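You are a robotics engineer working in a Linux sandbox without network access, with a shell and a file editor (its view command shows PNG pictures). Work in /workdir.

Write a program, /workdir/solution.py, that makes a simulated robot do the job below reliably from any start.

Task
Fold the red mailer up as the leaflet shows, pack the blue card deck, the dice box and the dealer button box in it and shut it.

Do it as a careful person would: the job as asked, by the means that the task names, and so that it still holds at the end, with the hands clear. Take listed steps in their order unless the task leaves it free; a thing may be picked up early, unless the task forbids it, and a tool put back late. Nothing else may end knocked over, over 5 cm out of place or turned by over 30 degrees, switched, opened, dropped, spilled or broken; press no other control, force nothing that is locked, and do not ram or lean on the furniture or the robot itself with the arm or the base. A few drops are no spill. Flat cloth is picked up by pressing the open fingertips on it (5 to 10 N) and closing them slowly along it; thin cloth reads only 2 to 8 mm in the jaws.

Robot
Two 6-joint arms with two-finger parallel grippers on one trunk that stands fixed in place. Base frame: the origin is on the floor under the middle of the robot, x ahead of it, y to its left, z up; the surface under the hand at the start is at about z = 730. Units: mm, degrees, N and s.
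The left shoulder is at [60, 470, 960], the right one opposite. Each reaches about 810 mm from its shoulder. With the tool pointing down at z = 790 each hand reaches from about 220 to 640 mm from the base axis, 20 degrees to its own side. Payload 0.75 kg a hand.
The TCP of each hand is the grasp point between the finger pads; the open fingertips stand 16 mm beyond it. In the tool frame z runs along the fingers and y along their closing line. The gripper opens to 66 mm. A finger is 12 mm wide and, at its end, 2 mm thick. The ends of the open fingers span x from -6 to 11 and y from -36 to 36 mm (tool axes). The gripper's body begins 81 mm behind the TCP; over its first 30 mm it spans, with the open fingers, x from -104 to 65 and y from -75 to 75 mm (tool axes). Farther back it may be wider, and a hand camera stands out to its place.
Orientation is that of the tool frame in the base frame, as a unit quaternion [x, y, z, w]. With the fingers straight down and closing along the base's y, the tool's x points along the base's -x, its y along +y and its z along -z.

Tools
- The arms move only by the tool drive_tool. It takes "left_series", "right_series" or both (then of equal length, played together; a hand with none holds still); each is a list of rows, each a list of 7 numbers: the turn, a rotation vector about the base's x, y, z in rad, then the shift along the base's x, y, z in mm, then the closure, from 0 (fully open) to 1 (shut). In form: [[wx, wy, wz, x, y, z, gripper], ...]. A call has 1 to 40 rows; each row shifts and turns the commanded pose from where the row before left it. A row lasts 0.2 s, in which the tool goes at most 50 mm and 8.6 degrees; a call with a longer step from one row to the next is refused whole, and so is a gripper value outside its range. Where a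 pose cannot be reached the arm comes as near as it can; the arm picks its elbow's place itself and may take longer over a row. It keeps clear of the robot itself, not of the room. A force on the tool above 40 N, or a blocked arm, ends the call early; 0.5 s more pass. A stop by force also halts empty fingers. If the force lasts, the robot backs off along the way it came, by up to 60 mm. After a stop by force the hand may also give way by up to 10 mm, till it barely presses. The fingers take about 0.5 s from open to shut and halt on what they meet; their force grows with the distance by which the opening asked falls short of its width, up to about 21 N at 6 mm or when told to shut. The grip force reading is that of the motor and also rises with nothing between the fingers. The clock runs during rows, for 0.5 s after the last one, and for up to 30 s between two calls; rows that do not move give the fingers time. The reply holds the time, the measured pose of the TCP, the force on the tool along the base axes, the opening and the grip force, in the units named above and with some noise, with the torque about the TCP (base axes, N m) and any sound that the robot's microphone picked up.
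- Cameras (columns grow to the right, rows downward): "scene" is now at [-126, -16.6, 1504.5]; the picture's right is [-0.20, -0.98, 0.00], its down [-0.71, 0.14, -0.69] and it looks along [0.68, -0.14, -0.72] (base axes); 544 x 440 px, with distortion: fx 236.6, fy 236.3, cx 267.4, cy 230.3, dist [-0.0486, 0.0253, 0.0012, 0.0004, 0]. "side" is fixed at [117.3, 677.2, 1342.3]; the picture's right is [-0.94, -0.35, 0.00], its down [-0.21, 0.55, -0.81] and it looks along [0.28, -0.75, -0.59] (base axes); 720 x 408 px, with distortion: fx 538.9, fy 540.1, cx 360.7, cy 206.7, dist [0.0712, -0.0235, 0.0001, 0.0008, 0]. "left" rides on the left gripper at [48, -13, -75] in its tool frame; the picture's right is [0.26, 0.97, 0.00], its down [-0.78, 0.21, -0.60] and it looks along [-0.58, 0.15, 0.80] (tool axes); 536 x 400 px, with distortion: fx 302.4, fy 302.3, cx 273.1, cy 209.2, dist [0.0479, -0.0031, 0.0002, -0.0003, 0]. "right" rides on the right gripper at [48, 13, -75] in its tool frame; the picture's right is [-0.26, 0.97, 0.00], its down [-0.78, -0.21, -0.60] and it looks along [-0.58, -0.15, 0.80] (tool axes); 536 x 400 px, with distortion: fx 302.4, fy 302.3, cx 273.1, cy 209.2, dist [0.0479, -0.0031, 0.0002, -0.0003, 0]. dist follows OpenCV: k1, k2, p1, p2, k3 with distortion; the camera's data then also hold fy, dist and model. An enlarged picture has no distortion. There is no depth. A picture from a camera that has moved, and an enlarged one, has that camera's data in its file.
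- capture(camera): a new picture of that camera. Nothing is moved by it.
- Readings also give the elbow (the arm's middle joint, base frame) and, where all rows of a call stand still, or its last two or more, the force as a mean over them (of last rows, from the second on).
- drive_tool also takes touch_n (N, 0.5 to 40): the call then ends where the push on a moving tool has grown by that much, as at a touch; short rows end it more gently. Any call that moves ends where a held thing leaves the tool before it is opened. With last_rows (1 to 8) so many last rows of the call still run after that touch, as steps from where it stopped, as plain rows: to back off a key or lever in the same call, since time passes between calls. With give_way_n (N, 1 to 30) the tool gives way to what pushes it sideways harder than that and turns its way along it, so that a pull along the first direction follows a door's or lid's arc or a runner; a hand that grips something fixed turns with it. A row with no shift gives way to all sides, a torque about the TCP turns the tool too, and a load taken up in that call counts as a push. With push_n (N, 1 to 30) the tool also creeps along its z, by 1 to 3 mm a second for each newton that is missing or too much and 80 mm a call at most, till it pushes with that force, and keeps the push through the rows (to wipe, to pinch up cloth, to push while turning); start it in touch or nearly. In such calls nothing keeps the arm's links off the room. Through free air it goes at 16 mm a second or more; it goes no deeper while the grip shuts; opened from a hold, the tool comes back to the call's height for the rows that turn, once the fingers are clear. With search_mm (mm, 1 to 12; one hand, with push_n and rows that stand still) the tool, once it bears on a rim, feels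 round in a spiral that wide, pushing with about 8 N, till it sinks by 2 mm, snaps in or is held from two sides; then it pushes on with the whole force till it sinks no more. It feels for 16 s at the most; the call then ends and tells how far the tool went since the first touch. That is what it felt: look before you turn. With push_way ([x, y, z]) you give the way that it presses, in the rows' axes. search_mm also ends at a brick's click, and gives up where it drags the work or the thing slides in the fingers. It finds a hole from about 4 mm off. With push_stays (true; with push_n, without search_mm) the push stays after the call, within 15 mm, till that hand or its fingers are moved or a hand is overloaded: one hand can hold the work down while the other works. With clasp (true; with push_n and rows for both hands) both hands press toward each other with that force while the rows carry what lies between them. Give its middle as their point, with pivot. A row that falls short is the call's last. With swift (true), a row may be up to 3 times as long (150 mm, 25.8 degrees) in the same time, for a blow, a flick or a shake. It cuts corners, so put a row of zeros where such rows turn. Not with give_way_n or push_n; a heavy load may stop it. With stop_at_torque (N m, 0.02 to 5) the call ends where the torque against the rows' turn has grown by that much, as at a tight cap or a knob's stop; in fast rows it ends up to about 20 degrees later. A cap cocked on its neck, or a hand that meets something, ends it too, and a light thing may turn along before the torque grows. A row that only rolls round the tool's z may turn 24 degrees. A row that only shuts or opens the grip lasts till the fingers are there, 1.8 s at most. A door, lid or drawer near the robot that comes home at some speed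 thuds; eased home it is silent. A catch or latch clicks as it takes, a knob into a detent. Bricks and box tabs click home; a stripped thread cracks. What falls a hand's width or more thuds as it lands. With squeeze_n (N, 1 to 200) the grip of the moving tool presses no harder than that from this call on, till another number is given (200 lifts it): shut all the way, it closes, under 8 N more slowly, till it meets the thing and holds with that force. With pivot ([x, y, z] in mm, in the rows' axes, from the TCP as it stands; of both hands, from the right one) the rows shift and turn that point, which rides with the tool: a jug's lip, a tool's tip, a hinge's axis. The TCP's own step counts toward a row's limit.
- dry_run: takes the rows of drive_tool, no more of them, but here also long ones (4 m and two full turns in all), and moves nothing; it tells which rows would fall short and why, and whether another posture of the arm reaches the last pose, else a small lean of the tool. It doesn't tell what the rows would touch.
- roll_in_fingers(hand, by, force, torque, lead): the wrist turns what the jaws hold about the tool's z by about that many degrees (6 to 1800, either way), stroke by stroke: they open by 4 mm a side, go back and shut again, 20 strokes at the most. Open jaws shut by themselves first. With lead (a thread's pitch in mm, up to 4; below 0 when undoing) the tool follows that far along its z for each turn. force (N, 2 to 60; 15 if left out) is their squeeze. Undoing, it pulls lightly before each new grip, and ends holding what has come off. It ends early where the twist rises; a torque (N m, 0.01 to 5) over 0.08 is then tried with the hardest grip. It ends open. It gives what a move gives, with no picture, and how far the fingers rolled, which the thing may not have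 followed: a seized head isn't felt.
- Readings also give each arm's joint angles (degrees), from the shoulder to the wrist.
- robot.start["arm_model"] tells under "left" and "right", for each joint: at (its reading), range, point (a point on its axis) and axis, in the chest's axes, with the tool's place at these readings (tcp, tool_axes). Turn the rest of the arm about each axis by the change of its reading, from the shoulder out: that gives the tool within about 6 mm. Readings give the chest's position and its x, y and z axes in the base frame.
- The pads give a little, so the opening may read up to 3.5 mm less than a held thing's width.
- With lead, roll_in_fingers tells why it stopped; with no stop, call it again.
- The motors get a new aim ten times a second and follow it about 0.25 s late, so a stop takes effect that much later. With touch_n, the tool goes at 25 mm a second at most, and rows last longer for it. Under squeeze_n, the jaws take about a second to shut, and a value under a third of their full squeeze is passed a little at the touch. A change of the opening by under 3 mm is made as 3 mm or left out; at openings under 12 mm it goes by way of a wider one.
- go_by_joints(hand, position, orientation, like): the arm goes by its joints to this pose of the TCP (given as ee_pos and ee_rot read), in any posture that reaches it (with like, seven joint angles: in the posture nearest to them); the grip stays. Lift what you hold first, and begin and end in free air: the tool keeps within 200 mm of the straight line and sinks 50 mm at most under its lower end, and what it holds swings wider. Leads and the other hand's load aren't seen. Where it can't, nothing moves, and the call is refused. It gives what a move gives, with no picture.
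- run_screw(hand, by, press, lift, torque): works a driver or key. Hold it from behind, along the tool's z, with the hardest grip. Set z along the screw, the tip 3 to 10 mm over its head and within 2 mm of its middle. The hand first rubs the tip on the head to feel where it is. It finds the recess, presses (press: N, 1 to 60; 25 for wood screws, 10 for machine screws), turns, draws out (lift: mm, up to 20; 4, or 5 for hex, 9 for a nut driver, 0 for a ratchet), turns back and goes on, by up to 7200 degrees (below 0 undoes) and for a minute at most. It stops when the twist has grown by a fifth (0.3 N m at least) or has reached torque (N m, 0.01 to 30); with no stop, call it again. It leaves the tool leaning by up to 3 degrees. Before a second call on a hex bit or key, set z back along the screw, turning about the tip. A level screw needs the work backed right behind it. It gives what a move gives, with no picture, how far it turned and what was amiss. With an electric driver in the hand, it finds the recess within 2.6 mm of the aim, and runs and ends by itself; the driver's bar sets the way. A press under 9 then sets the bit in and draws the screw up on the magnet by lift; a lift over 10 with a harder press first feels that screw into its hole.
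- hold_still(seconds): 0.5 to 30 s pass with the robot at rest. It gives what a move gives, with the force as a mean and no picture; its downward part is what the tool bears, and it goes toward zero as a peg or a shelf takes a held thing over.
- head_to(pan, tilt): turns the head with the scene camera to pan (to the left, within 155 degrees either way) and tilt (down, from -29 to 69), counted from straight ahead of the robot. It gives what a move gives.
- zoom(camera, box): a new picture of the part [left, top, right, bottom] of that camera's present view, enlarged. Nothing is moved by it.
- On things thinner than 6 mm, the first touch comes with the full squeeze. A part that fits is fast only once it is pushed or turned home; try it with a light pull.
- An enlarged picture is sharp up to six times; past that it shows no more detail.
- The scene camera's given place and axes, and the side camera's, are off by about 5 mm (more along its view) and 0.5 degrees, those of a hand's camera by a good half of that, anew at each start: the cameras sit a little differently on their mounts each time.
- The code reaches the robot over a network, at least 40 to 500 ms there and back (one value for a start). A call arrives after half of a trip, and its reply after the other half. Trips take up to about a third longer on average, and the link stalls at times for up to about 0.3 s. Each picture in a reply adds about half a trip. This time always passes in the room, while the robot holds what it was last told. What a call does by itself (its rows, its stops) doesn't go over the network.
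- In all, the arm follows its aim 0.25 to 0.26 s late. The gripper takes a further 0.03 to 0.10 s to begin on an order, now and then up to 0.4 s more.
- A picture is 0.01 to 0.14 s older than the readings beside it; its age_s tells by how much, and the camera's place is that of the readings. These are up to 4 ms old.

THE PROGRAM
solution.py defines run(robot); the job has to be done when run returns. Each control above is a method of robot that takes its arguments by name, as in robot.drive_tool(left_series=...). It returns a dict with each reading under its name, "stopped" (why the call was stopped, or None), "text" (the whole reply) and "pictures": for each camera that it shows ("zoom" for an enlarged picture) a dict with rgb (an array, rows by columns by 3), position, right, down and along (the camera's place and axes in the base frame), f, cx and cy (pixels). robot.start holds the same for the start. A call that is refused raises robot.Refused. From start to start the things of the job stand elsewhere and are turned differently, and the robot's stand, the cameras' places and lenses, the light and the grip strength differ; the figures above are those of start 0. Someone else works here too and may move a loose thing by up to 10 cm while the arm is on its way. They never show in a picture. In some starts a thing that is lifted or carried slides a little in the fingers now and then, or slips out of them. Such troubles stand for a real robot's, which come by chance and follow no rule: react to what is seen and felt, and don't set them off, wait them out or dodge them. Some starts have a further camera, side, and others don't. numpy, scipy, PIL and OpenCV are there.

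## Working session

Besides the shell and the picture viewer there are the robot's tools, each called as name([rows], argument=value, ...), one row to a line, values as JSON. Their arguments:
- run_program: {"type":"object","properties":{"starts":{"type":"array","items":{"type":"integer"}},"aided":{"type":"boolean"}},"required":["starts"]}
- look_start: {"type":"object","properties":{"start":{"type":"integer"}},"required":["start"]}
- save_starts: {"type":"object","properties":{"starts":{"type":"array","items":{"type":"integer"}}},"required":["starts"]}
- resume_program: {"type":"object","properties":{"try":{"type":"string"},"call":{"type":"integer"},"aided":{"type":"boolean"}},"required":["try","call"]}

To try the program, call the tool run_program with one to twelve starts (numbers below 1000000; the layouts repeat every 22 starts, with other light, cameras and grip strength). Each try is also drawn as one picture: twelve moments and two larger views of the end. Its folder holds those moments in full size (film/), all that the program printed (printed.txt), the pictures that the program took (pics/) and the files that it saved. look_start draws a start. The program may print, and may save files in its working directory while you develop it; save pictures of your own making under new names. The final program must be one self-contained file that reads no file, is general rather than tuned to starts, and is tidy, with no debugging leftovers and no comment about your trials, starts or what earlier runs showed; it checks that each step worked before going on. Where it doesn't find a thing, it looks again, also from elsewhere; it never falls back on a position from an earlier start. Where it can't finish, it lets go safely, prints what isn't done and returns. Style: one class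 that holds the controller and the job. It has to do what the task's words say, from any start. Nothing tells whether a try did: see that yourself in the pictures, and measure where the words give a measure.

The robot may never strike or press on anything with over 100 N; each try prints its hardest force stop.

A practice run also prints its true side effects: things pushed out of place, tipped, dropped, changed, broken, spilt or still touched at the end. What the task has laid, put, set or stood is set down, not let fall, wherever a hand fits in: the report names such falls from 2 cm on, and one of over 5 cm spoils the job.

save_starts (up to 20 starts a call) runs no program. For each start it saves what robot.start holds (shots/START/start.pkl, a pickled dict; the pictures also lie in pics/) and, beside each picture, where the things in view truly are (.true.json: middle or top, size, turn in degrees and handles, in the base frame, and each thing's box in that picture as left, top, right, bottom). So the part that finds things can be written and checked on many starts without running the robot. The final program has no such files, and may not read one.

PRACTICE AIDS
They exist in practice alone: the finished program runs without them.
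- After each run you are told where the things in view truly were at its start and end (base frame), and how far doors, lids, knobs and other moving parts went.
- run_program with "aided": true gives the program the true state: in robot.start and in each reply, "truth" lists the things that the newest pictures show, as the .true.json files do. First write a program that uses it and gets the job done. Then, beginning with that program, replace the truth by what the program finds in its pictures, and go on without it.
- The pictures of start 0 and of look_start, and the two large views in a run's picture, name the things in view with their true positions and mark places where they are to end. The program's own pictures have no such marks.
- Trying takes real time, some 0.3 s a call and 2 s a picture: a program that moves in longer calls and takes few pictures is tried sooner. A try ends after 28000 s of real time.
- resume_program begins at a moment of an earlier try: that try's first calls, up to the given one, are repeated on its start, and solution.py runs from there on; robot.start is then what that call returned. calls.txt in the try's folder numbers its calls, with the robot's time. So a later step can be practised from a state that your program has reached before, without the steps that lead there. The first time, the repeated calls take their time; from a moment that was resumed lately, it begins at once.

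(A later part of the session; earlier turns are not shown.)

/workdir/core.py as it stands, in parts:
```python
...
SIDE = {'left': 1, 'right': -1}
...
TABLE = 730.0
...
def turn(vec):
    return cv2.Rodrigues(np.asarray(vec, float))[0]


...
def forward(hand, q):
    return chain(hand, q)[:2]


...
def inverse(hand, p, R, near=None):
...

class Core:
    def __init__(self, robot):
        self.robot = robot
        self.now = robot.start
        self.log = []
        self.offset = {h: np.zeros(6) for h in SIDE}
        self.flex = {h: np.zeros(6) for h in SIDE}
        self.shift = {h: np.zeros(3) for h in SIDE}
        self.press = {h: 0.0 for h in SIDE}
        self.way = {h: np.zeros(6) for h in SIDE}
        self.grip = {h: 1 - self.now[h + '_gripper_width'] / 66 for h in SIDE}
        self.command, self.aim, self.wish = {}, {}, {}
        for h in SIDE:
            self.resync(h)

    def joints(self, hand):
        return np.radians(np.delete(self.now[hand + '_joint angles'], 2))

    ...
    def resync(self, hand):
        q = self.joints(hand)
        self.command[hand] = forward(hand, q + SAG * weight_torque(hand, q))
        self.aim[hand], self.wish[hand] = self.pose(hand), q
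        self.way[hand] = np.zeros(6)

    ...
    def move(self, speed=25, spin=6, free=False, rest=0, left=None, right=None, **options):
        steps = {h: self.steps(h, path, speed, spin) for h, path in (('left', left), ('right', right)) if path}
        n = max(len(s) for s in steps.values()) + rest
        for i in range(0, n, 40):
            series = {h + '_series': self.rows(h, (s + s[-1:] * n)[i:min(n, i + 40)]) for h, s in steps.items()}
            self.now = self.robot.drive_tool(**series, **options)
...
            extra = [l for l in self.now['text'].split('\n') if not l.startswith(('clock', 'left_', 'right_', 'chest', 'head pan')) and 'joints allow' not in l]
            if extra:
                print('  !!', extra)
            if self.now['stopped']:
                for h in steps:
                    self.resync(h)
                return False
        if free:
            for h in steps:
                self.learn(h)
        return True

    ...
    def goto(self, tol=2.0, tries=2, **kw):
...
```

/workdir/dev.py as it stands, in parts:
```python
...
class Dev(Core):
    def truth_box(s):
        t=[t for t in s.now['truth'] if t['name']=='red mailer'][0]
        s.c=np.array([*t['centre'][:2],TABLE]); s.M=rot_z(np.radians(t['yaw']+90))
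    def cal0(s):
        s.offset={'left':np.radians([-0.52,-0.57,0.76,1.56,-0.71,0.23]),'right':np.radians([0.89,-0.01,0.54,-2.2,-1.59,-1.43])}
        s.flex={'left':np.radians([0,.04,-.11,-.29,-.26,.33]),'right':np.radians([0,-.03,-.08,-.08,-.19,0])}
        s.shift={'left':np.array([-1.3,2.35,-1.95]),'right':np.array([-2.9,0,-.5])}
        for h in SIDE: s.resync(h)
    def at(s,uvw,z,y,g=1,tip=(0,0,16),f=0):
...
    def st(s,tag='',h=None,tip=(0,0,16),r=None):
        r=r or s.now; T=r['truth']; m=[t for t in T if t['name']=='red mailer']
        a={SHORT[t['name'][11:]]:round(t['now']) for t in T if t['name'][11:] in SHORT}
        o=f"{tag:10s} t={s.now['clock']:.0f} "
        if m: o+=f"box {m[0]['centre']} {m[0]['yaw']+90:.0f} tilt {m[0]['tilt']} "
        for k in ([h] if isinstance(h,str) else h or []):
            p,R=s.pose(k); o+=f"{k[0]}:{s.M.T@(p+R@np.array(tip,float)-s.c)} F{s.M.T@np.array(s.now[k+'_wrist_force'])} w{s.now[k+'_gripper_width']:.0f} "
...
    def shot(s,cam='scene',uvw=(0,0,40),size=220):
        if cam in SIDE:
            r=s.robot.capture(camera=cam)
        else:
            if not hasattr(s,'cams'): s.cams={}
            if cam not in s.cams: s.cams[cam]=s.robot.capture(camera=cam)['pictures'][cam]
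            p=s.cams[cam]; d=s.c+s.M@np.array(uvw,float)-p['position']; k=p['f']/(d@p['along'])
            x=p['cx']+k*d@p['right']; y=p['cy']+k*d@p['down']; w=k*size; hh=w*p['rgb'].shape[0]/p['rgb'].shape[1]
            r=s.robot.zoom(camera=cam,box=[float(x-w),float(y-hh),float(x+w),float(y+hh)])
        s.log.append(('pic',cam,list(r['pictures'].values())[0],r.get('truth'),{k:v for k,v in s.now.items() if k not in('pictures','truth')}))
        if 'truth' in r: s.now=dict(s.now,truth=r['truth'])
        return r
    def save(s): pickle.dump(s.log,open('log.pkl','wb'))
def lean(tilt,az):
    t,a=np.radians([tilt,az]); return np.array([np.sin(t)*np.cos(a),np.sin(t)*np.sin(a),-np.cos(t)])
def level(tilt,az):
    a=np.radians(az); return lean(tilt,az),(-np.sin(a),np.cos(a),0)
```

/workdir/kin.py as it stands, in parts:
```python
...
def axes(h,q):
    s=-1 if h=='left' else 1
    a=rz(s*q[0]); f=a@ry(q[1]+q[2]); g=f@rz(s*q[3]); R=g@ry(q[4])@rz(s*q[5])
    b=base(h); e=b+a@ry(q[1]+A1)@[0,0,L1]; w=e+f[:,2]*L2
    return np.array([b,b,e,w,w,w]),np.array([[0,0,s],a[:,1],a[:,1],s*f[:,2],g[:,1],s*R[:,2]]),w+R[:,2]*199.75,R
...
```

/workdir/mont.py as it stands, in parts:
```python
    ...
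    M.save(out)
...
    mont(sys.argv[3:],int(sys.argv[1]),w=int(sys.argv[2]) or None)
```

```bash
cd /workdir
cp /tmp/ba.py ba.py
python3 - <<'E'
s=open('core.py').read()
s=s.replace("'chest', 'head pan'))","'chest', 'head pan', 'stops so far'))")
s=s.replace("            if self.now['stopped']:\n","            if self.now['stopped'] or 'out of reach' in self.now['text']:\n")
s=s.replace("class Core:",'''def blank_panels():
    """name: (parent, point on the crease, crease axis, outline), all in the flat blank's axes."""
    def both(half):
        return half + [(u, -v) for u, v in half[::-1]]
    panels = {
        'floor': (None, (0, 0), (0, 1), both([(-59, 98), (59, 98)])),
        'front': ('floor', (-59, 0), (0, 1), both([(-126, 95), (-59, 95)])),
        'back': ('floor', (59, 0), (0, -1), both([(59, 95), (127, 95)])),
        'lid': ('back', (127, 0), (0, -1), both([(127, 87), (241.5, 87)])),
        'tuck': ('lid', (241.5, 0), (0, -1), both([(241.5, 82.5), (283, 82.5), (293, 80), (300.5, 72.5), (303, 62.5)]))}
    ear = [(61.5, 95), (62.5, 146), (67, 151), (109, 151), (123.5, 126), (124, 95)]
    for hand, s in SIDE.items():
        for name, parent, crease, outline in (
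                ('front ear', 'front', 95, [(-u, v) for u, v in ear]),
                ('back ear', 'back', 95, ear),
                ('wing', 'lid', 87, [(128.5, 87), (131, 98), (137, 110), (146, 122.5), (161, 135.5), (177.5, 145), (212.5, 145), (234, 87)]),
                ('outer', 'floor', 98, [(-60, 98), (-60, 166), (60, 166), (60, 98)]),
                ('top', hand + ' outer', 166, [(-56, 166), (-56, 173), (56, 173), (56, 166)]),
                ('inner', hand + ' top', 173, [(-56, 173), (-53.3, 239.7), (53.3, 239.7), (56, 173)])):
            panels[hand + ' ' + name] = (parent, (0, s * crease), (s, 0), [(u, s * v) for u, v in outline])
    return panels


PANELS = blank_panels()


def fold(angles):
    """Each panel's turn and shift in the box's axes, for crease angles in degrees."""
    placed = {}
    for name, (parent, point, axis, _) in PANELS.items():
        R0, p0 = placed[parent] if parent else (np.eye(3), np.array([0, 0, 1.5]))
        R = turn(np.radians(angles.get(name, 0)) * np.array([*axis, 0.0]))
        point = np.array([*point, 0.0])
        placed[name] = R0 @ R, p0 + R0 @ (point - R @ point)
    return placed


class Core:''')
open('core.py','w').write(s)
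s=open('dev.py').read()
s=s.replace("    def truth_box(s):\n","    def state(s,ignore=(),**k):\n        if hasattr(s.robot,'mock'): s.robot.set(s,{a.replace('_',' '):b for a,b in k.items()},ignore)\n    def truth_box(s,c=None):\n        if hasattr(s.robot,'mock'):\n            if c: s.c=np.array([*c,TABLE]); s.M=np.eye(3)\n            return\n")
s=s.replace("        r=r or s.now; T=r['truth']","        if hasattr(s.robot,'mock'): return s.robot.report(tag)\n        r=r or s.now; T=r['truth']")
s=s.replace("        if cam in SIDE:\n","        if hasattr(s.robot,'mock'): return\n        if cam in SIDE:\n")
s=s.replace("    def save(s): pickle","    def save(s):\n        if not hasattr(s.robot,'mock'): pickle")
open('dev.py','w').write(s)
E
cat > mock.py <<'E'
"""Offline run of solution.py with an ideal robot: reports joint margins and clearances."""
import sys,pickle,importlib.util,itertools,numpy as np,cv2
from scipy.spatial import cKDTree
spec=importlib.util.spec_from_file_location('sol','solution.py'); S=importlib.util.module_from_spec(spec); spec.loader.exec_module(S)
def loft(secs,step=5):
    out=[]
    for a,b in zip(secs[:-1],secs[1:]):
        a,b=np.array(a,float),np.array(b,float)
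        for t in np.linspace(0,1,int(abs(b[0]-a[0])/step)+2):
            z,x0,x1,y0,y1=a+(b-a)*t; xs=np.linspace(x0,x1,int((x1-x0)/step)+2); ys=np.linspace(y0,y1,int((y1-y0)/step)+2)
            out+=[(x,y,z) for x in xs for y in ys if t in(0,1) or x in(x0,x1) or y in(y0,y1)]
    return np.array(out)
FING=loft([(16,-5,7,0,2),(-42,-27,27,0,24),(-78,-22,22,0,24)],4)
PARTS={'rail':loft([(-78,-26,26,-75,75),(-97,-26,26,-75,75)],6),'d405':loft([(-88,-104,-62,-21,21),(-125,-100,-55,-21,21)],6),'cam':loft([(-68,28,64,-24,24),(-92,28,64,-24,24)],6),'wrist':loft([(-97,-55,22,-25,25),(-150,-30,22,-25,25),(-225,-25,25,-30,30)],8)}
def cloud(g):
    o=33*(1-g); return dict(PARTS,fP=FING+[0,o,0],fM=FING*[1,-1,1]-[0,o,0])
MAPS={}
for n,(_,_,_,o) in S.PANELS.items():
    m=np.ones((700,700),'u1'); cv2.fillPoly(m,[np.round(np.array(o)[:,::-1]+350).astype('i4')],0); MAPS[n]=cv2.distanceTransform(m,cv2.DIST_L2,5)
LIM=np.array([[-175,175],[-104,70],[2,178],[-175,175],[-105,126],[-175,175]])
class Mock:
    mock=True
    class Refused(Exception): pass
    def __init__(s,start=0):
        s.start=pickle.load(open(f'shots/{start}/start.pkl','rb')); s.q={h:np.radians(np.delete(s.start[h+'_joint angles'],2)) for h in S.SIDE}
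        s.job=None; s.acc={}; s.angles=None; s.t=0; s.g={h:0 for h in S.SIDE}; s.aims={h:[] for h in S.SIDE}
        rows=S.Core.rows
        def spy(job,h,steps):
            s.job=job; s.aims[h]=steps; return rows(job,h,steps)
        S.Core.rows=spy; s.cur={h:S.forward(h,s.q[h]) for h in S.SIDE}
    def set(s,job,angles,ignore): s.angles=angles; s.ignore=ignore
    def note(s,k,v,lim):
        if v<lim: s.acc[k]=min(s.acc.get(k,1e9),v)
    def drive_tool(s,left_series=None,right_series=None,**k):
        ser={h:r for h,r in(('left',left_series),('right',right_series)) if r}; n=len(list(ser.values())[0]); s.t+=n*.2+1
        for i in range(n):
            for h in ser:
                p,R,g,f=s.aims[h][i]; s.cur[h]=p,R; s.g[h]=g
                q=S.inverse(h,p,R,s.q[h]); d=np.degrees(q); s.note(h[0]+':jump',-np.abs(np.degrees(q-s.q[h])).max(),-25); s.q[h]=q
                s.note(h[0]+':q5',abs(d[4]),22); s.note(h[0]+':bend',d[2]-11.3,30)
                for j in range(6): s.note(f'{h[0]}:lim{j+1}',min(d[j]-LIM[j,0],LIM[j,1]-d[j]),8)
            W={h:{k:P@s.cur[h][1].T+s.cur[h][0] for k,P in cloud(s.g[h]).items()} for h in S.SIDE}
            if np.linalg.norm(s.cur['left'][0]-s.cur['right'][0])<330:
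                s.note('hands',cKDTree(np.vstack(list(W['left'].values()))[::2]).query(np.vstack(list(W['right'].values()))[::3],distance_upper_bound=50)[0].min(),40)
            for h in ser:
                for k,P in W[h].items():
                    s.note(f'{h[0]}:{k}-plate',np.hypot(np.maximum(P[:,0]-177,0),np.maximum(P[:,2]-808,0)).min(),20)
                    if k in PARTS: s.note(f'{h[0]}:{k}-table',P[:,2].min()-730,25)
                    else: s.note(f'{h[0]}:finger-table',P[P[:,2].argmin(),2]-730,-4)
                    if s.angles is not None and P[:,2].min()<1000:
                        L=(P-s.job.c)@s.job.M
                        for name,(R,p) in S.fold(s.angles).items():
                            if name in s.ignore or name=='floor' or (k not in PARTS and abs(R[2,2]-1)<1e-6 and p[2]<2): continue
                            X=(L-p)@R; ij=np.clip(np.round(X[:,:2]+350).astype(int),0,699)
                            s.note(f'{h[0]}:{k}-{name}',np.hypot(MAPS[name][ij[:,0],ij[:,1]],X[:,2]).min()-1.5,7)
        return s.reply()
    def reply(s):
        r=dict(s.start,text='',stopped=None,clock=s.t)
        for h in S.SIDE:
            q=s.job.wish[h] if s.job else s.q[h]; r[h+'_joint angles']=list(np.insert(np.degrees(q),2,0)); r[h+'_gripper_width']=66*(1-s.g[h])
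        return r
    def head_to(s,**k): return s.reply()
    def hold_still(s,**k): return s.reply()
    def report(s,tag):
        print(f'{tag:10s}',' '.join(h[0]+str(np.degrees(s.q[h]).round().astype(int).tolist()).replace(' ','') for h in S.SIDE),' '.join(f'{k}={v:.0f}' for k,v in s.acc.items())); s.acc={}
if __name__=='__main__': S.run(Mock(int(sys.argv[1]) if len(sys.argv)>1 else 0))
E
cat > e5.py <<'E'
def arc(hinge,a,r,sg=1,off=0):
    a=np.radians(a); return hinge+sg*(r*np.cos(a)+off*np.sin(a)), 1.5+r*np.sin(a)-off*np.cos(a)
def drag(s,h,c,uv=(20,20),o=None):
    o=o or level(12,-55*SIDE[h]); A=lambda w,f=0:s.at((*uv,w),*o,g=0,f=f)
    s.goto(**{h:[A(100)]}); s.goto(**{h:[A(15)]})
    s.move(**{h:[A(4),A(3,10)]},speed=5); s.st('hold',h)
    s.c=np.array([*c,TABLE]); s.M=np.eye(3)
    s.move(**{h:[A(3,10)]},speed=8,spin=3); s.st('drag',h); s.truth_box(c)
def run(robot):
    s=Dev(robot); s.cal0(); s.truth_box((312,-46)); robot.head_to(pan=0,tilt=58)
    s.move(right=[s.at((90,-250,200),lean(0,90),(0,1,0),0.3)])
    drag(s,'left',(305,0),(-15,40))
    s.state()
    z=lean(45,95); g=.3; tip=(0,-33*(1-g),16)
    A=lambda u,v,w,f=0,z=z,g=g:s.at((u,v,w),z,(0,1,0),g,(0,-33*(1-g),16),f)
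    s.goto(right=[A(100,-170,60)]);s.goto(right=[A(100,-165,12)]); s.st('above','right',tip)
    s.move(right=[A(100,-162,1),A(100,-162,1,3),A(100,-143,1,3)],speed=3); s.st('in','right',tip)
    s.move(right=[A(100,*arc(-95,a,48,-1)) for a in(5,10,20,30)],speed=3); s.st('30','right',tip); s.shot('right')
    s.move(right=[A(100,-126,12),A(104,-120,3)],speed=3); s.st('under','right',tip); s.shot('right')
    s.move(right=[A(110,-100,1,3)],speed=3); s.st('under','right',tip); s.shot('right')
    s.move(right=[A(112,-80,1,3)],speed=3); s.st('under','right',tip); s.shot('right')
    for a in(15,30,45,60,75,90):
        u,w=arc(59,a,52,1,2); s.move(right=[A(u,-70,w,z=lean(55,110))],speed=5); s.st(f'{a}','right',tip)
        if a%30==0: s.shot('scene',(60,0,60))
    s.move(right=[A(100,-150,40,z=lean(55,110))],speed=5); s.st('rel','right',tip); s.shot('scene',(60,0,60))
    s.save()
E
cat core.py dev.py e5.py > solution.py; python3 mock.py
```

```text
  !! ['']
  !! ['']
  !! ['']
  !! ['']
hold       l[64,45,84,-3,39,11] r[27,8,102,0,70,27] 
  !! ['']
drag       l[63,38,97,-3,33,10] r[27,8,102,0,70,27] 
  !! ['']
  !! ['']
above      l[63,38,97,-3,33,10] r[25,38,109,74,44,-34] 
  !! ['']
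in         l[63,38,97,-3,33,10] r[28,41,106,76,42,-33] 
  !! ['']
30         l[63,38,97,-3,33,10] r[29,37,106,73,43,-28] 
  !! ['']
under      l[63,38,97,-3,33,10] r[31,42,102,75,41,-29] 
  !! ['']
under      l[63,38,97,-3,33,10] r[32,44,98,74,41,-25] 
  !! ['']
under      l[63,38,97,-3,33,10] r[34,45,94,72,40,-22] 
  !! ['']
15         l[63,38,97,-3,33,10] r[30,53,81,69,60,-3] r:rail-table=20
  !! ['']
30         l[63,38,97,-3,33,10] r[31,51,83,69,60,-2] r:rail-table=24
  !! ['']
45         l[63,38,97,-3,33,10] r[31,48,86,69,59,-2] 
  !! ['']
60         l[63,38,97,-3,33,10] r[32,46,89,70,59,-3] 
  !! ['']
75         l[63,38,97,-3,33,10] r[33,44,92,71,58,-4] 
  !! ['']
90         l[63,38,97,-3,33,10] r[34,42,95,73,57,-5] 
  !! ['']
rel        l[63,38,97,-3,33,10] r[22,43,96,67,63,-10] 
```

```bash
cd /workdir && ls && cat core.py
```

```text
ba.py
core.py
dev.py
e1.py
e2.py
e3.py
e4.py
e5.py
kin.py
lib0.py
mock.py
mont.py
pics
runs
shots
solution.py
start0
vis0.py
import pickle
import numpy as np
import cv2
from scipy.ndimage import map_coordinates
from scipy.optimize import least_squares
from scipy.spatial.transform import Rotation as Rot
np.set_printoptions(precision=1, suppress=True, linewidth=200)

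SIDE = {'left': 1, 'right': -1}
UPPER, UPPER_BEND, FORE, HAND = np.hypot(300, 60), np.arctan2(60, 300), 300.0, 199.75
PLAY = np.radians([0.3, 0.7, 0.52, 0.22, 0.15, 0.45])
SAG = np.radians([0, 0.21, 0.14, 1.0, 0.3, 0])
GIVE = 1 / np.array([100.0, 265, 300, 100, 80, 20])
TABLE = 730.0


def unit(v):
    v = np.asarray(v, float)
    return v / np.linalg.norm(v)


def rot_z(a):
    c, s = np.cos(a), np.sin(a)
    return np.array([[c, -s, 0], [s, c, 0], [0, 0, 1]])


def rot_y(a):
    c, s = np.cos(a), np.sin(a)
    return np.array([[c, 0, s], [0, 1, 0], [-s, 0, c]])


def rot_x(a):
    c, s = np.cos(a), np.sin(a)
    return np.array([[1, 0, 0], [0, c, -s], [0, s, c]])


def turn(vec):
    return cv2.Rodrigues(np.asarray(vec, float))[0]


def turn_of(R):
    return Rot.from_matrix(R).as_rotvec()


def frame(z, y):
    z = unit(z)
    y = unit(np.asarray(y, float) - z * np.dot(y, z))
    return np.column_stack([np.cross(y, z), y, z])


def chain(hand, q):
    s = -SIDE[hand]
    a = rot_z(s * q[0])
    f = a @ rot_y(q[1] + q[2])
    g = f @ rot_z(s * q[3])
    R = g @ rot_y(q[4]) @ rot_z(s * q[5])
    b = np.array([60.0, -470.0 * s, 960.0])
    e = b + (a @ rot_y(q[1] + UPPER_BEND))[:, 2] * UPPER
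    w = e + f[:, 2] * FORE
    axes = np.array([[0, 0, s], a[:, 1], a[:, 1], s * f[:, 2], g[:, 1], s * R[:, 2]])
    return w + R[:, 2] * HAND, R, np.array([b, b, e, w, w, w]), axes


def forward(hand, q):
    return chain(hand, q)[:2]


def weight_torque(hand, q):
    p, R, at, axes = chain(hand, q)
    torque = np.zeros(6)
    for centre, mass, n in (((at[1] + at[2]) / 2, 0.9, 2), ((at[2] + at[3]) / 2, 0.7, 3), (p + R @ [-15, 0, -110], 0.7, 6)):
        arm = centre - at[:n]
        torque[:n] += (axes[:n, 0] * arm[:, 1] - axes[:n, 1] * arm[:, 0]) * mass * 9.81e-3
    return torque


def inverse(hand, p, R, near=None):
    s = -SIDE[hand]
    w = p - R[:, 2] * HAND - [60.0, -470.0 * s, 960.0]
    heading, out = np.arctan2(w[1], w[0]), np.hypot(w[0], w[1])
    bend = np.arccos(np.clip((w @ w - UPPER ** 2 - FORE ** 2) / (2 * UPPER * FORE), -1, 1))
    lean = np.arctan2(out, w[2]) - np.arctan2(FORE * np.sin(bend), UPPER + FORE * np.cos(bend))
    M = (rot_z(heading) @ rot_y(lean + bend)).T @ R
    q = np.array([s * heading, lean - UPPER_BEND, bend + UPPER_BEND, s * np.arctan2(M[1, 2], M[0, 2]),
                  np.arccos(np.clip(M[2, 2], -1, 1)), s * np.arctan2(M[2, 1], -M[2, 0])])
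    if near is None:
        return q
    other = q * [1, 1, 1, 1, -1, 1] - np.pi * np.sign(q) * [0, 0, 0, 1, 0, 1]
    return min((q, other), key=lambda x: np.abs(x - near).sum())


def blank_panels():
    """name: (parent, point on the crease, crease axis, outline), all in the flat blank's axes."""
    def both(half):
        return half + [(u, -v) for u, v in half[::-1]]
    panels = {
        'floor': (None, (0, 0), (0, 1), both([(-59, 98), (59, 98)])),
        'front': ('floor', (-59, 0), (0, 1), both([(-126, 95), (-59, 95)])),
        'back': ('floor', (59, 0), (0, -1), both([(59, 95), (127, 95)])),
        'lid': ('back', (127, 0), (0, -1), both([(127, 87), (241.5, 87)])),
        'tuck': ('lid', (241.5, 0), (0, -1), both([(241.5, 82.5), (283, 82.5), (293, 80), (300.5, 72.5), (303, 62.5)]))}
    ear = [(61.5, 95), (62.5, 146), (67, 151), (109, 151), (123.5, 126), (124, 95)]
    for hand, s in SIDE.items():
        for name, parent, crease, outline in (
                ('front ear', 'front', 95, [(-u, v) for u, v in ear]),
                ('back ear', 'back', 95, ear),
                ('wing', 'lid', 87, [(128.5, 87), (131, 98), (137, 110), (146, 122.5), (161, 135.5), (177.5, 145), (212.5, 145), (234, 87)]),
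                ('outer', 'floor', 98, [(-60, 98), (-60, 166), (60, 166), (60, 98)]),
                ('top', hand + ' outer', 166, [(-56, 166), (-56, 173), (56, 173), (56, 166)]),
                ('inner', hand + ' top', 173, [(-56, 173), (-53.3, 239.7), (53.3, 239.7), (56, 173)])):
            panels[hand + ' ' + name] = (parent, (0, s * crease), (s, 0), [(u, s * v) for u, v in outline])
    return panels


PANELS = blank_panels()


def fold(angles):
    """Each panel's turn and shift in the box's axes, for crease angles in degrees."""
    placed = {}
    for name, (parent, point, axis, _) in PANELS.items():
        R0, p0 = placed[parent] if parent else (np.eye(3), np.array([0, 0, 1.5]))
        R = turn(np.radians(angles.get(name, 0)) * np.array([*axis, 0.0]))
        point = np.array([*point, 0.0])
        placed[name] = R0 @ R, p0 + R0 @ (point - R @ point)
    return placed


class Core:
    def __init__(self, robot):
        self.robot = robot
        self.now = robot.start
        self.log = []
        self.offset = {h: np.zeros(6) for h in SIDE}
        self.flex = {h: np.zeros(6) for h in SIDE}
        self.shift = {h: np.zeros(3) for h in SIDE}
        self.press = {h: 0.0 for h in SIDE}
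        self.way = {h: np.zeros(6) for h in SIDE}
        self.grip = {h: 1 - self.now[h + '_gripper_width'] / 66 for h in SIDE}
        self.command, self.aim, self.wish = {}, {}, {}
        for h in SIDE:
            self.resync(h)

    def joints(self, hand):
        return np.radians(np.delete(self.now[hand + '_joint angles'], 2))

    def true_joints(self, hand, q):
        return q + self.offset[hand] - self.flex[hand] * weight_torque(hand, q)

    def pose(self, hand):
        p, R = forward(hand, self.true_joints(hand, self.joints(hand)))
        return p + self.shift[hand], R

    def resync(self, hand):
        q = self.joints(hand)
        self.command[hand] = forward(hand, q + SAG * weight_torque(hand, q))
        self.aim[hand], self.wish[hand] = self.pose(hand), q
        self.way[hand] = np.zeros(6)

    def steps(self, hand, path, speed, spin):
        p, R = self.aim[hand]
        g, f = self.grip[hand], self.press[hand]
        out = []
        for p1, R1, g1, f1 in path:
            g1 = g if g1 is None else g1
            w = turn_of(R1 @ R.T)
            n = int(np.ceil(max(np.linalg.norm(p1 - p) / speed, np.degrees(np.linalg.norm(w)) / spin, abs(f1 - f) / 5, 1)))
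            out += [(p + (p1 - p) * k / n, turn(w * k / n) @ R, g1, f + (f1 - f) * k / n) for k in range(1, n + 1)]
            p, R, g, f = p1, R1, g1, f1
        return out

    def rows(self, hand, steps):
        rows = []
        for p, R, g, f in steps:
            q = inverse(hand, p - self.shift[hand], R, self.wish[hand])
            load = weight_torque(hand, q)
            _, _, at, axes = chain(hand, q)
            push = -np.cross(axes, p + R[:, 2] * 16 - at)[:, 2] * f / 1000
            q = q - self.offset[hand] + self.flex[hand] * load
            self.way[hand] = np.clip(self.way[hand] + (q - self.wish[hand]) / np.radians(0.1), -1, 1)
            cp, cR = forward(hand, q + SAG * load + PLAY * self.way[hand] + GIVE * push)
            self.press[hand] = f
            w, d = turn_of(cR @ self.command[hand][1].T), cp - self.command[hand][0]
            w, d = w / max(1, np.linalg.norm(w) / 0.149), d / max(1, np.linalg.norm(d) / 49.5)
            rows.append([float(x) for x in (*w, *d, np.clip(g, 0, 1))])
            self.command[hand] = self.command[hand][0] + d, turn(w) @ self.command[hand][1]
            self.wish[hand], self.aim[hand], self.grip[hand] = q, (p, R), g
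        return rows

    def move(self, speed=25, spin=6, free=False, rest=0, left=None, right=None, **options):
        steps = {h: self.steps(h, path, speed, spin) for h, path in (('left', left), ('right', right)) if path}
        n = max(len(s) for s in steps.values()) + rest
        for i in range(0, n, 40):
            series = {h + '_series': self.rows(h, (s + s[-1:] * n)[i:min(n, i + 40)]) for h, s in steps.items()}
            self.now = self.robot.drive_tool(**series, **options)
            self.log.append(('move', series, {h: (self.aim[h], self.command[h]) for h in steps}, {k: v for k, v in self.now.items() if k != 'pictures'}))
            extra = [l for l in self.now['text'].split('\n') if not l.startswith(('clock', 'left_', 'right_', 'chest', 'head pan', 'stops so far')) and 'joints allow' not in l]
            if extra:
                print('  !!', extra)
            if self.now['stopped'] or 'out of reach' in self.now['text']:
                for h in steps:
                    self.resync(h)
                return False
        if free:
            for h in steps:
                self.learn(h)
        return True

    def learn(self, hand):
        q = self.joints(hand)
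        miss = q - self.wish[hand]
        qc = inverse(hand, *self.command[hand], q)
        self.command[hand] = forward(hand, qc + miss * np.abs(self.way[hand]))
        self.wish[hand] = q

    def goto(self, tol=2.0, tries=2, **kw):
        ok = self.move(free=True, **kw)
        for _ in range(tries):
            off = {h: [(*self.aim[h], None, 0)] for h in SIDE if kw.get(h) and np.linalg.norm(self.pose(h)[0] - self.aim[h][0]) > tol}
            if not ok or not off:
                break
            ok = self.move(free=True, rest=1, **off)
        return ok
```

```bash
cd /workdir && cat dev.py e5.py mock.py
```

```text
SHORT={'left back ear':'LBE','left front ear':'LFE','right back ear':'RBE','right front ear':'RFE','left outer wall':'LO','left wall top':'LT','left inner wall':'LI','right outer wall':'RO','right wall top':'RT','right inner wall':'RI','back wall':'B','front wall':'F','lid':'LID','tuck flap':'TK','left lid wing':'LW','right lid wing':'RW'}
class Dev(Core):
    def state(s,ignore=(),**k):
        if hasattr(s.robot,'mock'): s.robot.set(s,{a.replace('_',' '):b for a,b in k.items()},ignore)
    def truth_box(s,c=None):
        if hasattr(s.robot,'mock'):
            if c: s.c=np.array([*c,TABLE]); s.M=np.eye(3)
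            return
        t=[t for t in s.now['truth'] if t['name']=='red mailer'][0]
        s.c=np.array([*t['centre'][:2],TABLE]); s.M=rot_z(np.radians(t['yaw']+90))
    def cal0(s):
        s.offset={'left':np.radians([-0.52,-0.57,0.76,1.56,-0.71,0.23]),'right':np.radians([0.89,-0.01,0.54,-2.2,-1.59,-1.43])}
        s.flex={'left':np.radians([0,.04,-.11,-.29,-.26,.33]),'right':np.radians([0,-.03,-.08,-.08,-.19,0])}
        s.shift={'left':np.array([-1.3,2.35,-1.95]),'right':np.array([-2.9,0,-.5])}
        for h in SIDE: s.resync(h)
    def at(s,uvw,z,y,g=1,tip=(0,0,16),f=0):
        R=s.M@frame(z,y); return s.c+s.M@np.asarray(uvw,float)-R@np.asarray(tip,float),R,g,f
    def st(s,tag='',h=None,tip=(0,0,16),r=None):
        if hasattr(s.robot,'mock'): return s.robot.report(tag)
        r=r or s.now; T=r['truth']; m=[t for t in T if t['name']=='red mailer']
        a={SHORT[t['name'][11:]]:round(t['now']) for t in T if t['name'][11:] in SHORT}
        o=f"{tag:10s} t={s.now['clock']:.0f} "
        if m: o+=f"box {m[0]['centre']} {m[0]['yaw']+90:.0f} tilt {m[0]['tilt']} "
        for k in ([h] if isinstance(h,str) else h or []):
            p,R=s.pose(k); o+=f"{k[0]}:{s.M.T@(p+R@np.array(tip,float)-s.c)} F{s.M.T@np.array(s.now[k+'_wrist_force'])} w{s.now[k+'_gripper_width']:.0f} "
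        print(o,' '.join(f'{k}={v}' for k,v in sorted(a.items()) if v), '')
    def shot(s,cam='scene',uvw=(0,0,40),size=220):
        if hasattr(s.robot,'mock'): return
        if cam in SIDE:
            r=s.robot.capture(camera=cam)
        else:
            if not hasattr(s,'cams'): s.cams={}
            if cam not in s.cams: s.cams[cam]=s.robot.capture(camera=cam)['pictures'][cam]
            p=s.cams[cam]; d=s.c+s.M@np.array(uvw,float)-p['position']; k=p['f']/(d@p['along'])
            x=p['cx']+k*d@p['right']; y=p['cy']+k*d@p['down']; w=k*size; hh=w*p['rgb'].shape[0]/p['rgb'].shape[1]
            r=s.robot.zoom(camera=cam,box=[float(x-w),float(y-hh),float(x+w),float(y+hh)])
        s.log.append(('pic',cam,list(r['pictures'].values())[0],r.get('truth'),{k:v for k,v in s.now.items() if k not in('pictures','truth')}))
        if 'truth' in r: s.now=dict(s.now,truth=r['truth'])
        return r
    def save(s):
        if not hasattr(s.robot,'mock'): pickle.dump(s.log,open('log.pkl','wb'))
def lean(tilt,az):
    t,a=np.radians([tilt,az]); return np.array([np.sin(t)*np.cos(a),np.sin(t)*np.sin(a),-np.cos(t)])
def level(tilt,az):
    a=np.radians(az); return lean(tilt,az),(-np.sin(a),np.cos(a),0)
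def arc(hinge,a,r,sg=1,off=0):
    a=np.radians(a); return hinge+sg*(r*np.cos(a)+off*np.sin(a)), 1.5+r*np.sin(a)-off*np.cos(a)
def drag(s,h,c,uv=(20,20),o=None):
    o=o or level(12,-55*SIDE[h]); A=lambda w,f=0:s.at((*uv,w),*o,g=0,f=f)
    s.goto(**{h:[A(100)]}); s.goto(**{h:[A(15)]})
    s.move(**{h:[A(4),A(3,10)]},speed=5); s.st('hold',h)
    s.c=np.array([*c,TABLE]); s.M=np.eye(3)
    s.move(**{h:[A(3,10)]},speed=8,spin=3); s.st('drag',h); s.truth_box(c)
def run(robot):
    s=Dev(robot); s.cal0(); s.truth_box((312,-46)); robot.head_to(pan=0,tilt=58)
    s.move(right=[s.at((90,-250,200),lean(0,90),(0,1,0),0.3)])
    drag(s,'left',(305,0),(-15,40))
    s.state()
    z=lean(45,95); g=.3; tip=(0,-33*(1-g),16)
    A=lambda u,v,w,f=0,z=z,g=g:s.at((u,v,w),z,(0,1,0),g,(0,-33*(1-g),16),f)
    s.goto(right=[A(100,-170,60)]);s.goto(right=[A(100,-165,12)]); s.st('above','right',tip)
    s.move(right=[A(100,-162,1),A(100,-162,1,3),A(100,-143,1,3)],speed=3); s.st('in','right',tip)
    s.move(right=[A(100,*arc(-95,a,48,-1)) for a in(5,10,20,30)],speed=3); s.st('30','right',tip); s.shot('right')
    s.move(right=[A(100,-126,12),A(104,-120,3)],speed=3); s.st('under','right',tip); s.shot('right')
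    s.move(right=[A(110,-100,1,3)],speed=3); s.st('under','right',tip); s.shot('right')
    s.move(right=[A(112,-80,1,3)],speed=3); s.st('under','right',tip); s.shot('right')
    for a in(15,30,45,60,75,90):
        u,w=arc(59,a,52,1,2); s.move(right=[A(u,-70,w,z=lean(55,110))],speed=5); s.st(f'{a}','right',tip)
        if a%30==0: s.shot('scene',(60,0,60))
    s.move(right=[A(100,-150,40,z=lean(55,110))],speed=5); s.st('rel','right',tip); s.shot('scene',(60,0,60))
    s.save()
"""Offline run of solution.py with an ideal robot: reports joint margins and clearances."""
import sys,pickle,importlib.util,itertools,numpy as np,cv2
from scipy.spatial import cKDTree
spec=importlib.util.spec_from_file_location('sol','solution.py'); S=importlib.util.module_from_spec(spec); spec.loader.exec_module(S)
def loft(secs,step=5):
    out=[]
    for a,b in zip(secs[:-1],secs[1:]):
        a,b=np.array(a,float),np.array(b,float)
        for t in np.linspace(0,1,int(abs(b[0]-a[0])/step)+2):
            z,x0,x1,y0,y1=a+(b-a)*t; xs=np.linspace(x0,x1,int((x1-x0)/step)+2); ys=np.linspace(y0,y1,int((y1-y0)/step)+2)
            out+=[(x,y,z) for x in xs for y in ys if t in(0,1) or x in(x0,x1) or y in(y0,y1)]
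    return np.array(out)
FING=loft([(16,-5,7,0,2),(-42,-27,27,0,24),(-78,-22,22,0,24)],4)
PARTS={'rail':loft([(-78,-26,26,-75,75),(-97,-26,26,-75,75)],6),'d405':loft([(-88,-104,-62,-21,21),(-125,-100,-55,-21,21)],6),'cam':loft([(-68,28,64,-24,24),(-92,28,64,-24,24)],6),'wrist':loft([(-97,-55,22,-25,25),(-150,-30,22,-25,25),(-225,-25,25,-30,30)],8)}
def cloud(g):
    o=33*(1-g); return dict(PARTS,fP=FING+[0,o,0],fM=FING*[1,-1,1]-[0,o,0])
MAPS={}
for n,(_,_,_,o) in S.PANELS.items():
    m=np.ones((700,700),'u1'); cv2.fillPoly(m,[np.round(np.array(o)[:,::-1]+350).astype('i4')],0); MAPS[n]=cv2.distanceTransform(m,cv2.DIST_L2,5)
LIM=np.array([[-175,175],[-104,70],[2,178],[-175,175],[-105,126],[-175,175]])
class Mock:
    mock=True
    class Refused(Exception): pass
    def __init__(s,start=0):
        s.start=pickle.load(open(f'shots/{start}/start.pkl','rb')); s.q={h:np.radians(np.delete(s.start[h+'_joint angles'],2)) for h in S.SIDE}
        s.job=None; s.acc={}; s.angles=None; s.t=0; s.g={h:0 for h in S.SIDE}; s.aims={h:[] for h in S.SIDE}
        rows=S.Core.rows
        def spy(job,h,steps):
            s.job=job; s.aims[h]=steps; return rows(job,h,steps)
        S.Core.rows=spy; s.cur={h:S.forward(h,s.q[h]) for h in S.SIDE}
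    def set(s,job,angles,ignore): s.angles=angles; s.ignore=ignore
    def note(s,k,v,lim):
        if v<lim: s.acc[k]=min(s.acc.get(k,1e9),v)
    def drive_tool(s,left_series=None,right_series=None,**k):
        ser={h:r for h,r in(('left',left_series),('right',right_series)) if r}; n=len(list(ser.values())[0]); s.t+=n*.2+1
        for i in range(n):
            for h in ser:
                p,R,g,f=s.aims[h][i]; s.cur[h]=p,R; s.g[h]=g
                q=S.inverse(h,p,R,s.q[h]); d=np.degrees(q); s.note(h[0]+':jump',-np.abs(np.degrees(q-s.q[h])).max(),-25); s.q[h]=q
                s.note(h[0]+':q5',abs(d[4]),22); s.note(h[0]+':bend',d[2]-11.3,30)
                for j in range(6): s.note(f'{h[0]}:lim{j+1}',min(d[j]-LIM[j,0],LIM[j,1]-d[j]),8)
            W={h:{k:P@s.cur[h][1].T+s.cur[h][0] for k,P in cloud(s.g[h]).items()} for h in S.SIDE}
            if np.linalg.norm(s.cur['left'][0]-s.cur['right'][0])<330:
                s.note('hands',cKDTree(np.vstack(list(W['left'].values()))[::2]).query(np.vstack(list(W['right'].values()))[::3],distance_upper_bound=50)[0].min(),40)
            for h in ser:
                for k,P in W[h].items():
                    s.note(f'{h[0]}:{k}-plate',np.hypot(np.maximum(P[:,0]-177,0),np.maximum(P[:,2]-808,0)).min(),20)
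                    if k in PARTS: s.note(f'{h[0]}:{k}-table',P[:,2].min()-730,25)
                    else: s.note(f'{h[0]}:finger-table',P[P[:,2].argmin(),2]-730,-4)
                    if s.angles is not None and P[:,2].min()<1000:
                        L=(P-s.job.c)@s.job.M
                        for name,(R,p) in S.fold(s.angles).items():
                            if name in s.ignore or name=='floor' or (k not in PARTS and abs(R[2,2]-1)<1e-6 and p[2]<2): continue
                            X=(L-p)@R; ij=np.clip(np.round(X[:,:2]+350).astype(int),0,699)
                            s.note(f'{h[0]}:{k}-{name}',np.hypot(MAPS[name][ij[:,0],ij[:,1]],X[:,2]).min()-1.5,7)
        return s.reply()
    def reply(s):
        r=dict(s.start,text='',stopped=None,clock=s.t)
        for h in S.SIDE:
            q=s.job.wish[h] if s.job else s.q[h]; r[h+'_joint angles']=list(np.insert(np.degrees(q),2,0)); r[h+'_gripper_width']=66*(1-s.g[h])
        return r
    def head_to(s,**k): return s.reply()
    def hold_still(s,**k): return s.reply()
    def report(s,tag):
        print(f'{tag:10s}',' '.join(h[0]+str(np.degrees(s.q[h]).round().astype(int).tolist()).replace(' ','') for h in S.SIDE),' '.join(f'{k}={v:.0f}' for k,v in s.acc.items())); s.acc={}
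if __name__=='__main__': S.run(Mock(int(sys.argv[1]) if len(sys.argv)>1 else 0))
```

```bash
cd /workdir && sed -i "s/if not l.startswith(('clock'/if l.strip() and not l.startswith(('clock'/" core.py && cat core.py dev.py e5.py > solution.py && python3 mock.py | tail -20
```

```text
hold       l[64,45,84,-3,39,11] r[27,8,102,0,70,27] 
drag       l[63,38,97,-3,33,10] r[27,8,102,0,70,27] 
above      l[63,38,97,-3,33,10] r[25,38,109,74,44,-34] 
in         l[63,38,97,-3,33,10] r[28,41,106,76,42,-33] 
30         l[63,38,97,-3,33,10] r[29,37,106,73,43,-28] 
under      l[63,38,97,-3,33,10] r[31,42,102,75,41,-29] 
under      l[63,38,97,-3,33,10] r[32,44,98,74,41,-25] 
under      l[63,38,97,-3,33,10] r[34,45,94,72,40,-22] 
15         l[63,38,97,-3,33,10] r[30,53,81,69,60,-3] r:rail-table=20
30         l[63,38,97,-3,33,10] r[31,51,83,69,60,-2] r:rail-table=24
45         l[63,38,97,-3,33,10] r[31,48,86,69,59,-2] 
60         l[63,38,97,-3,33,10] r[32,46,89,70,59,-3] 
75         l[63,38,97,-3,33,10] r[33,44,92,71,58,-4] 
90         l[63,38,97,-3,33,10] r[34,42,95,73,57,-5] 
rel        l[63,38,97,-3,33,10] r[22,43,96,67,63,-10] 
```

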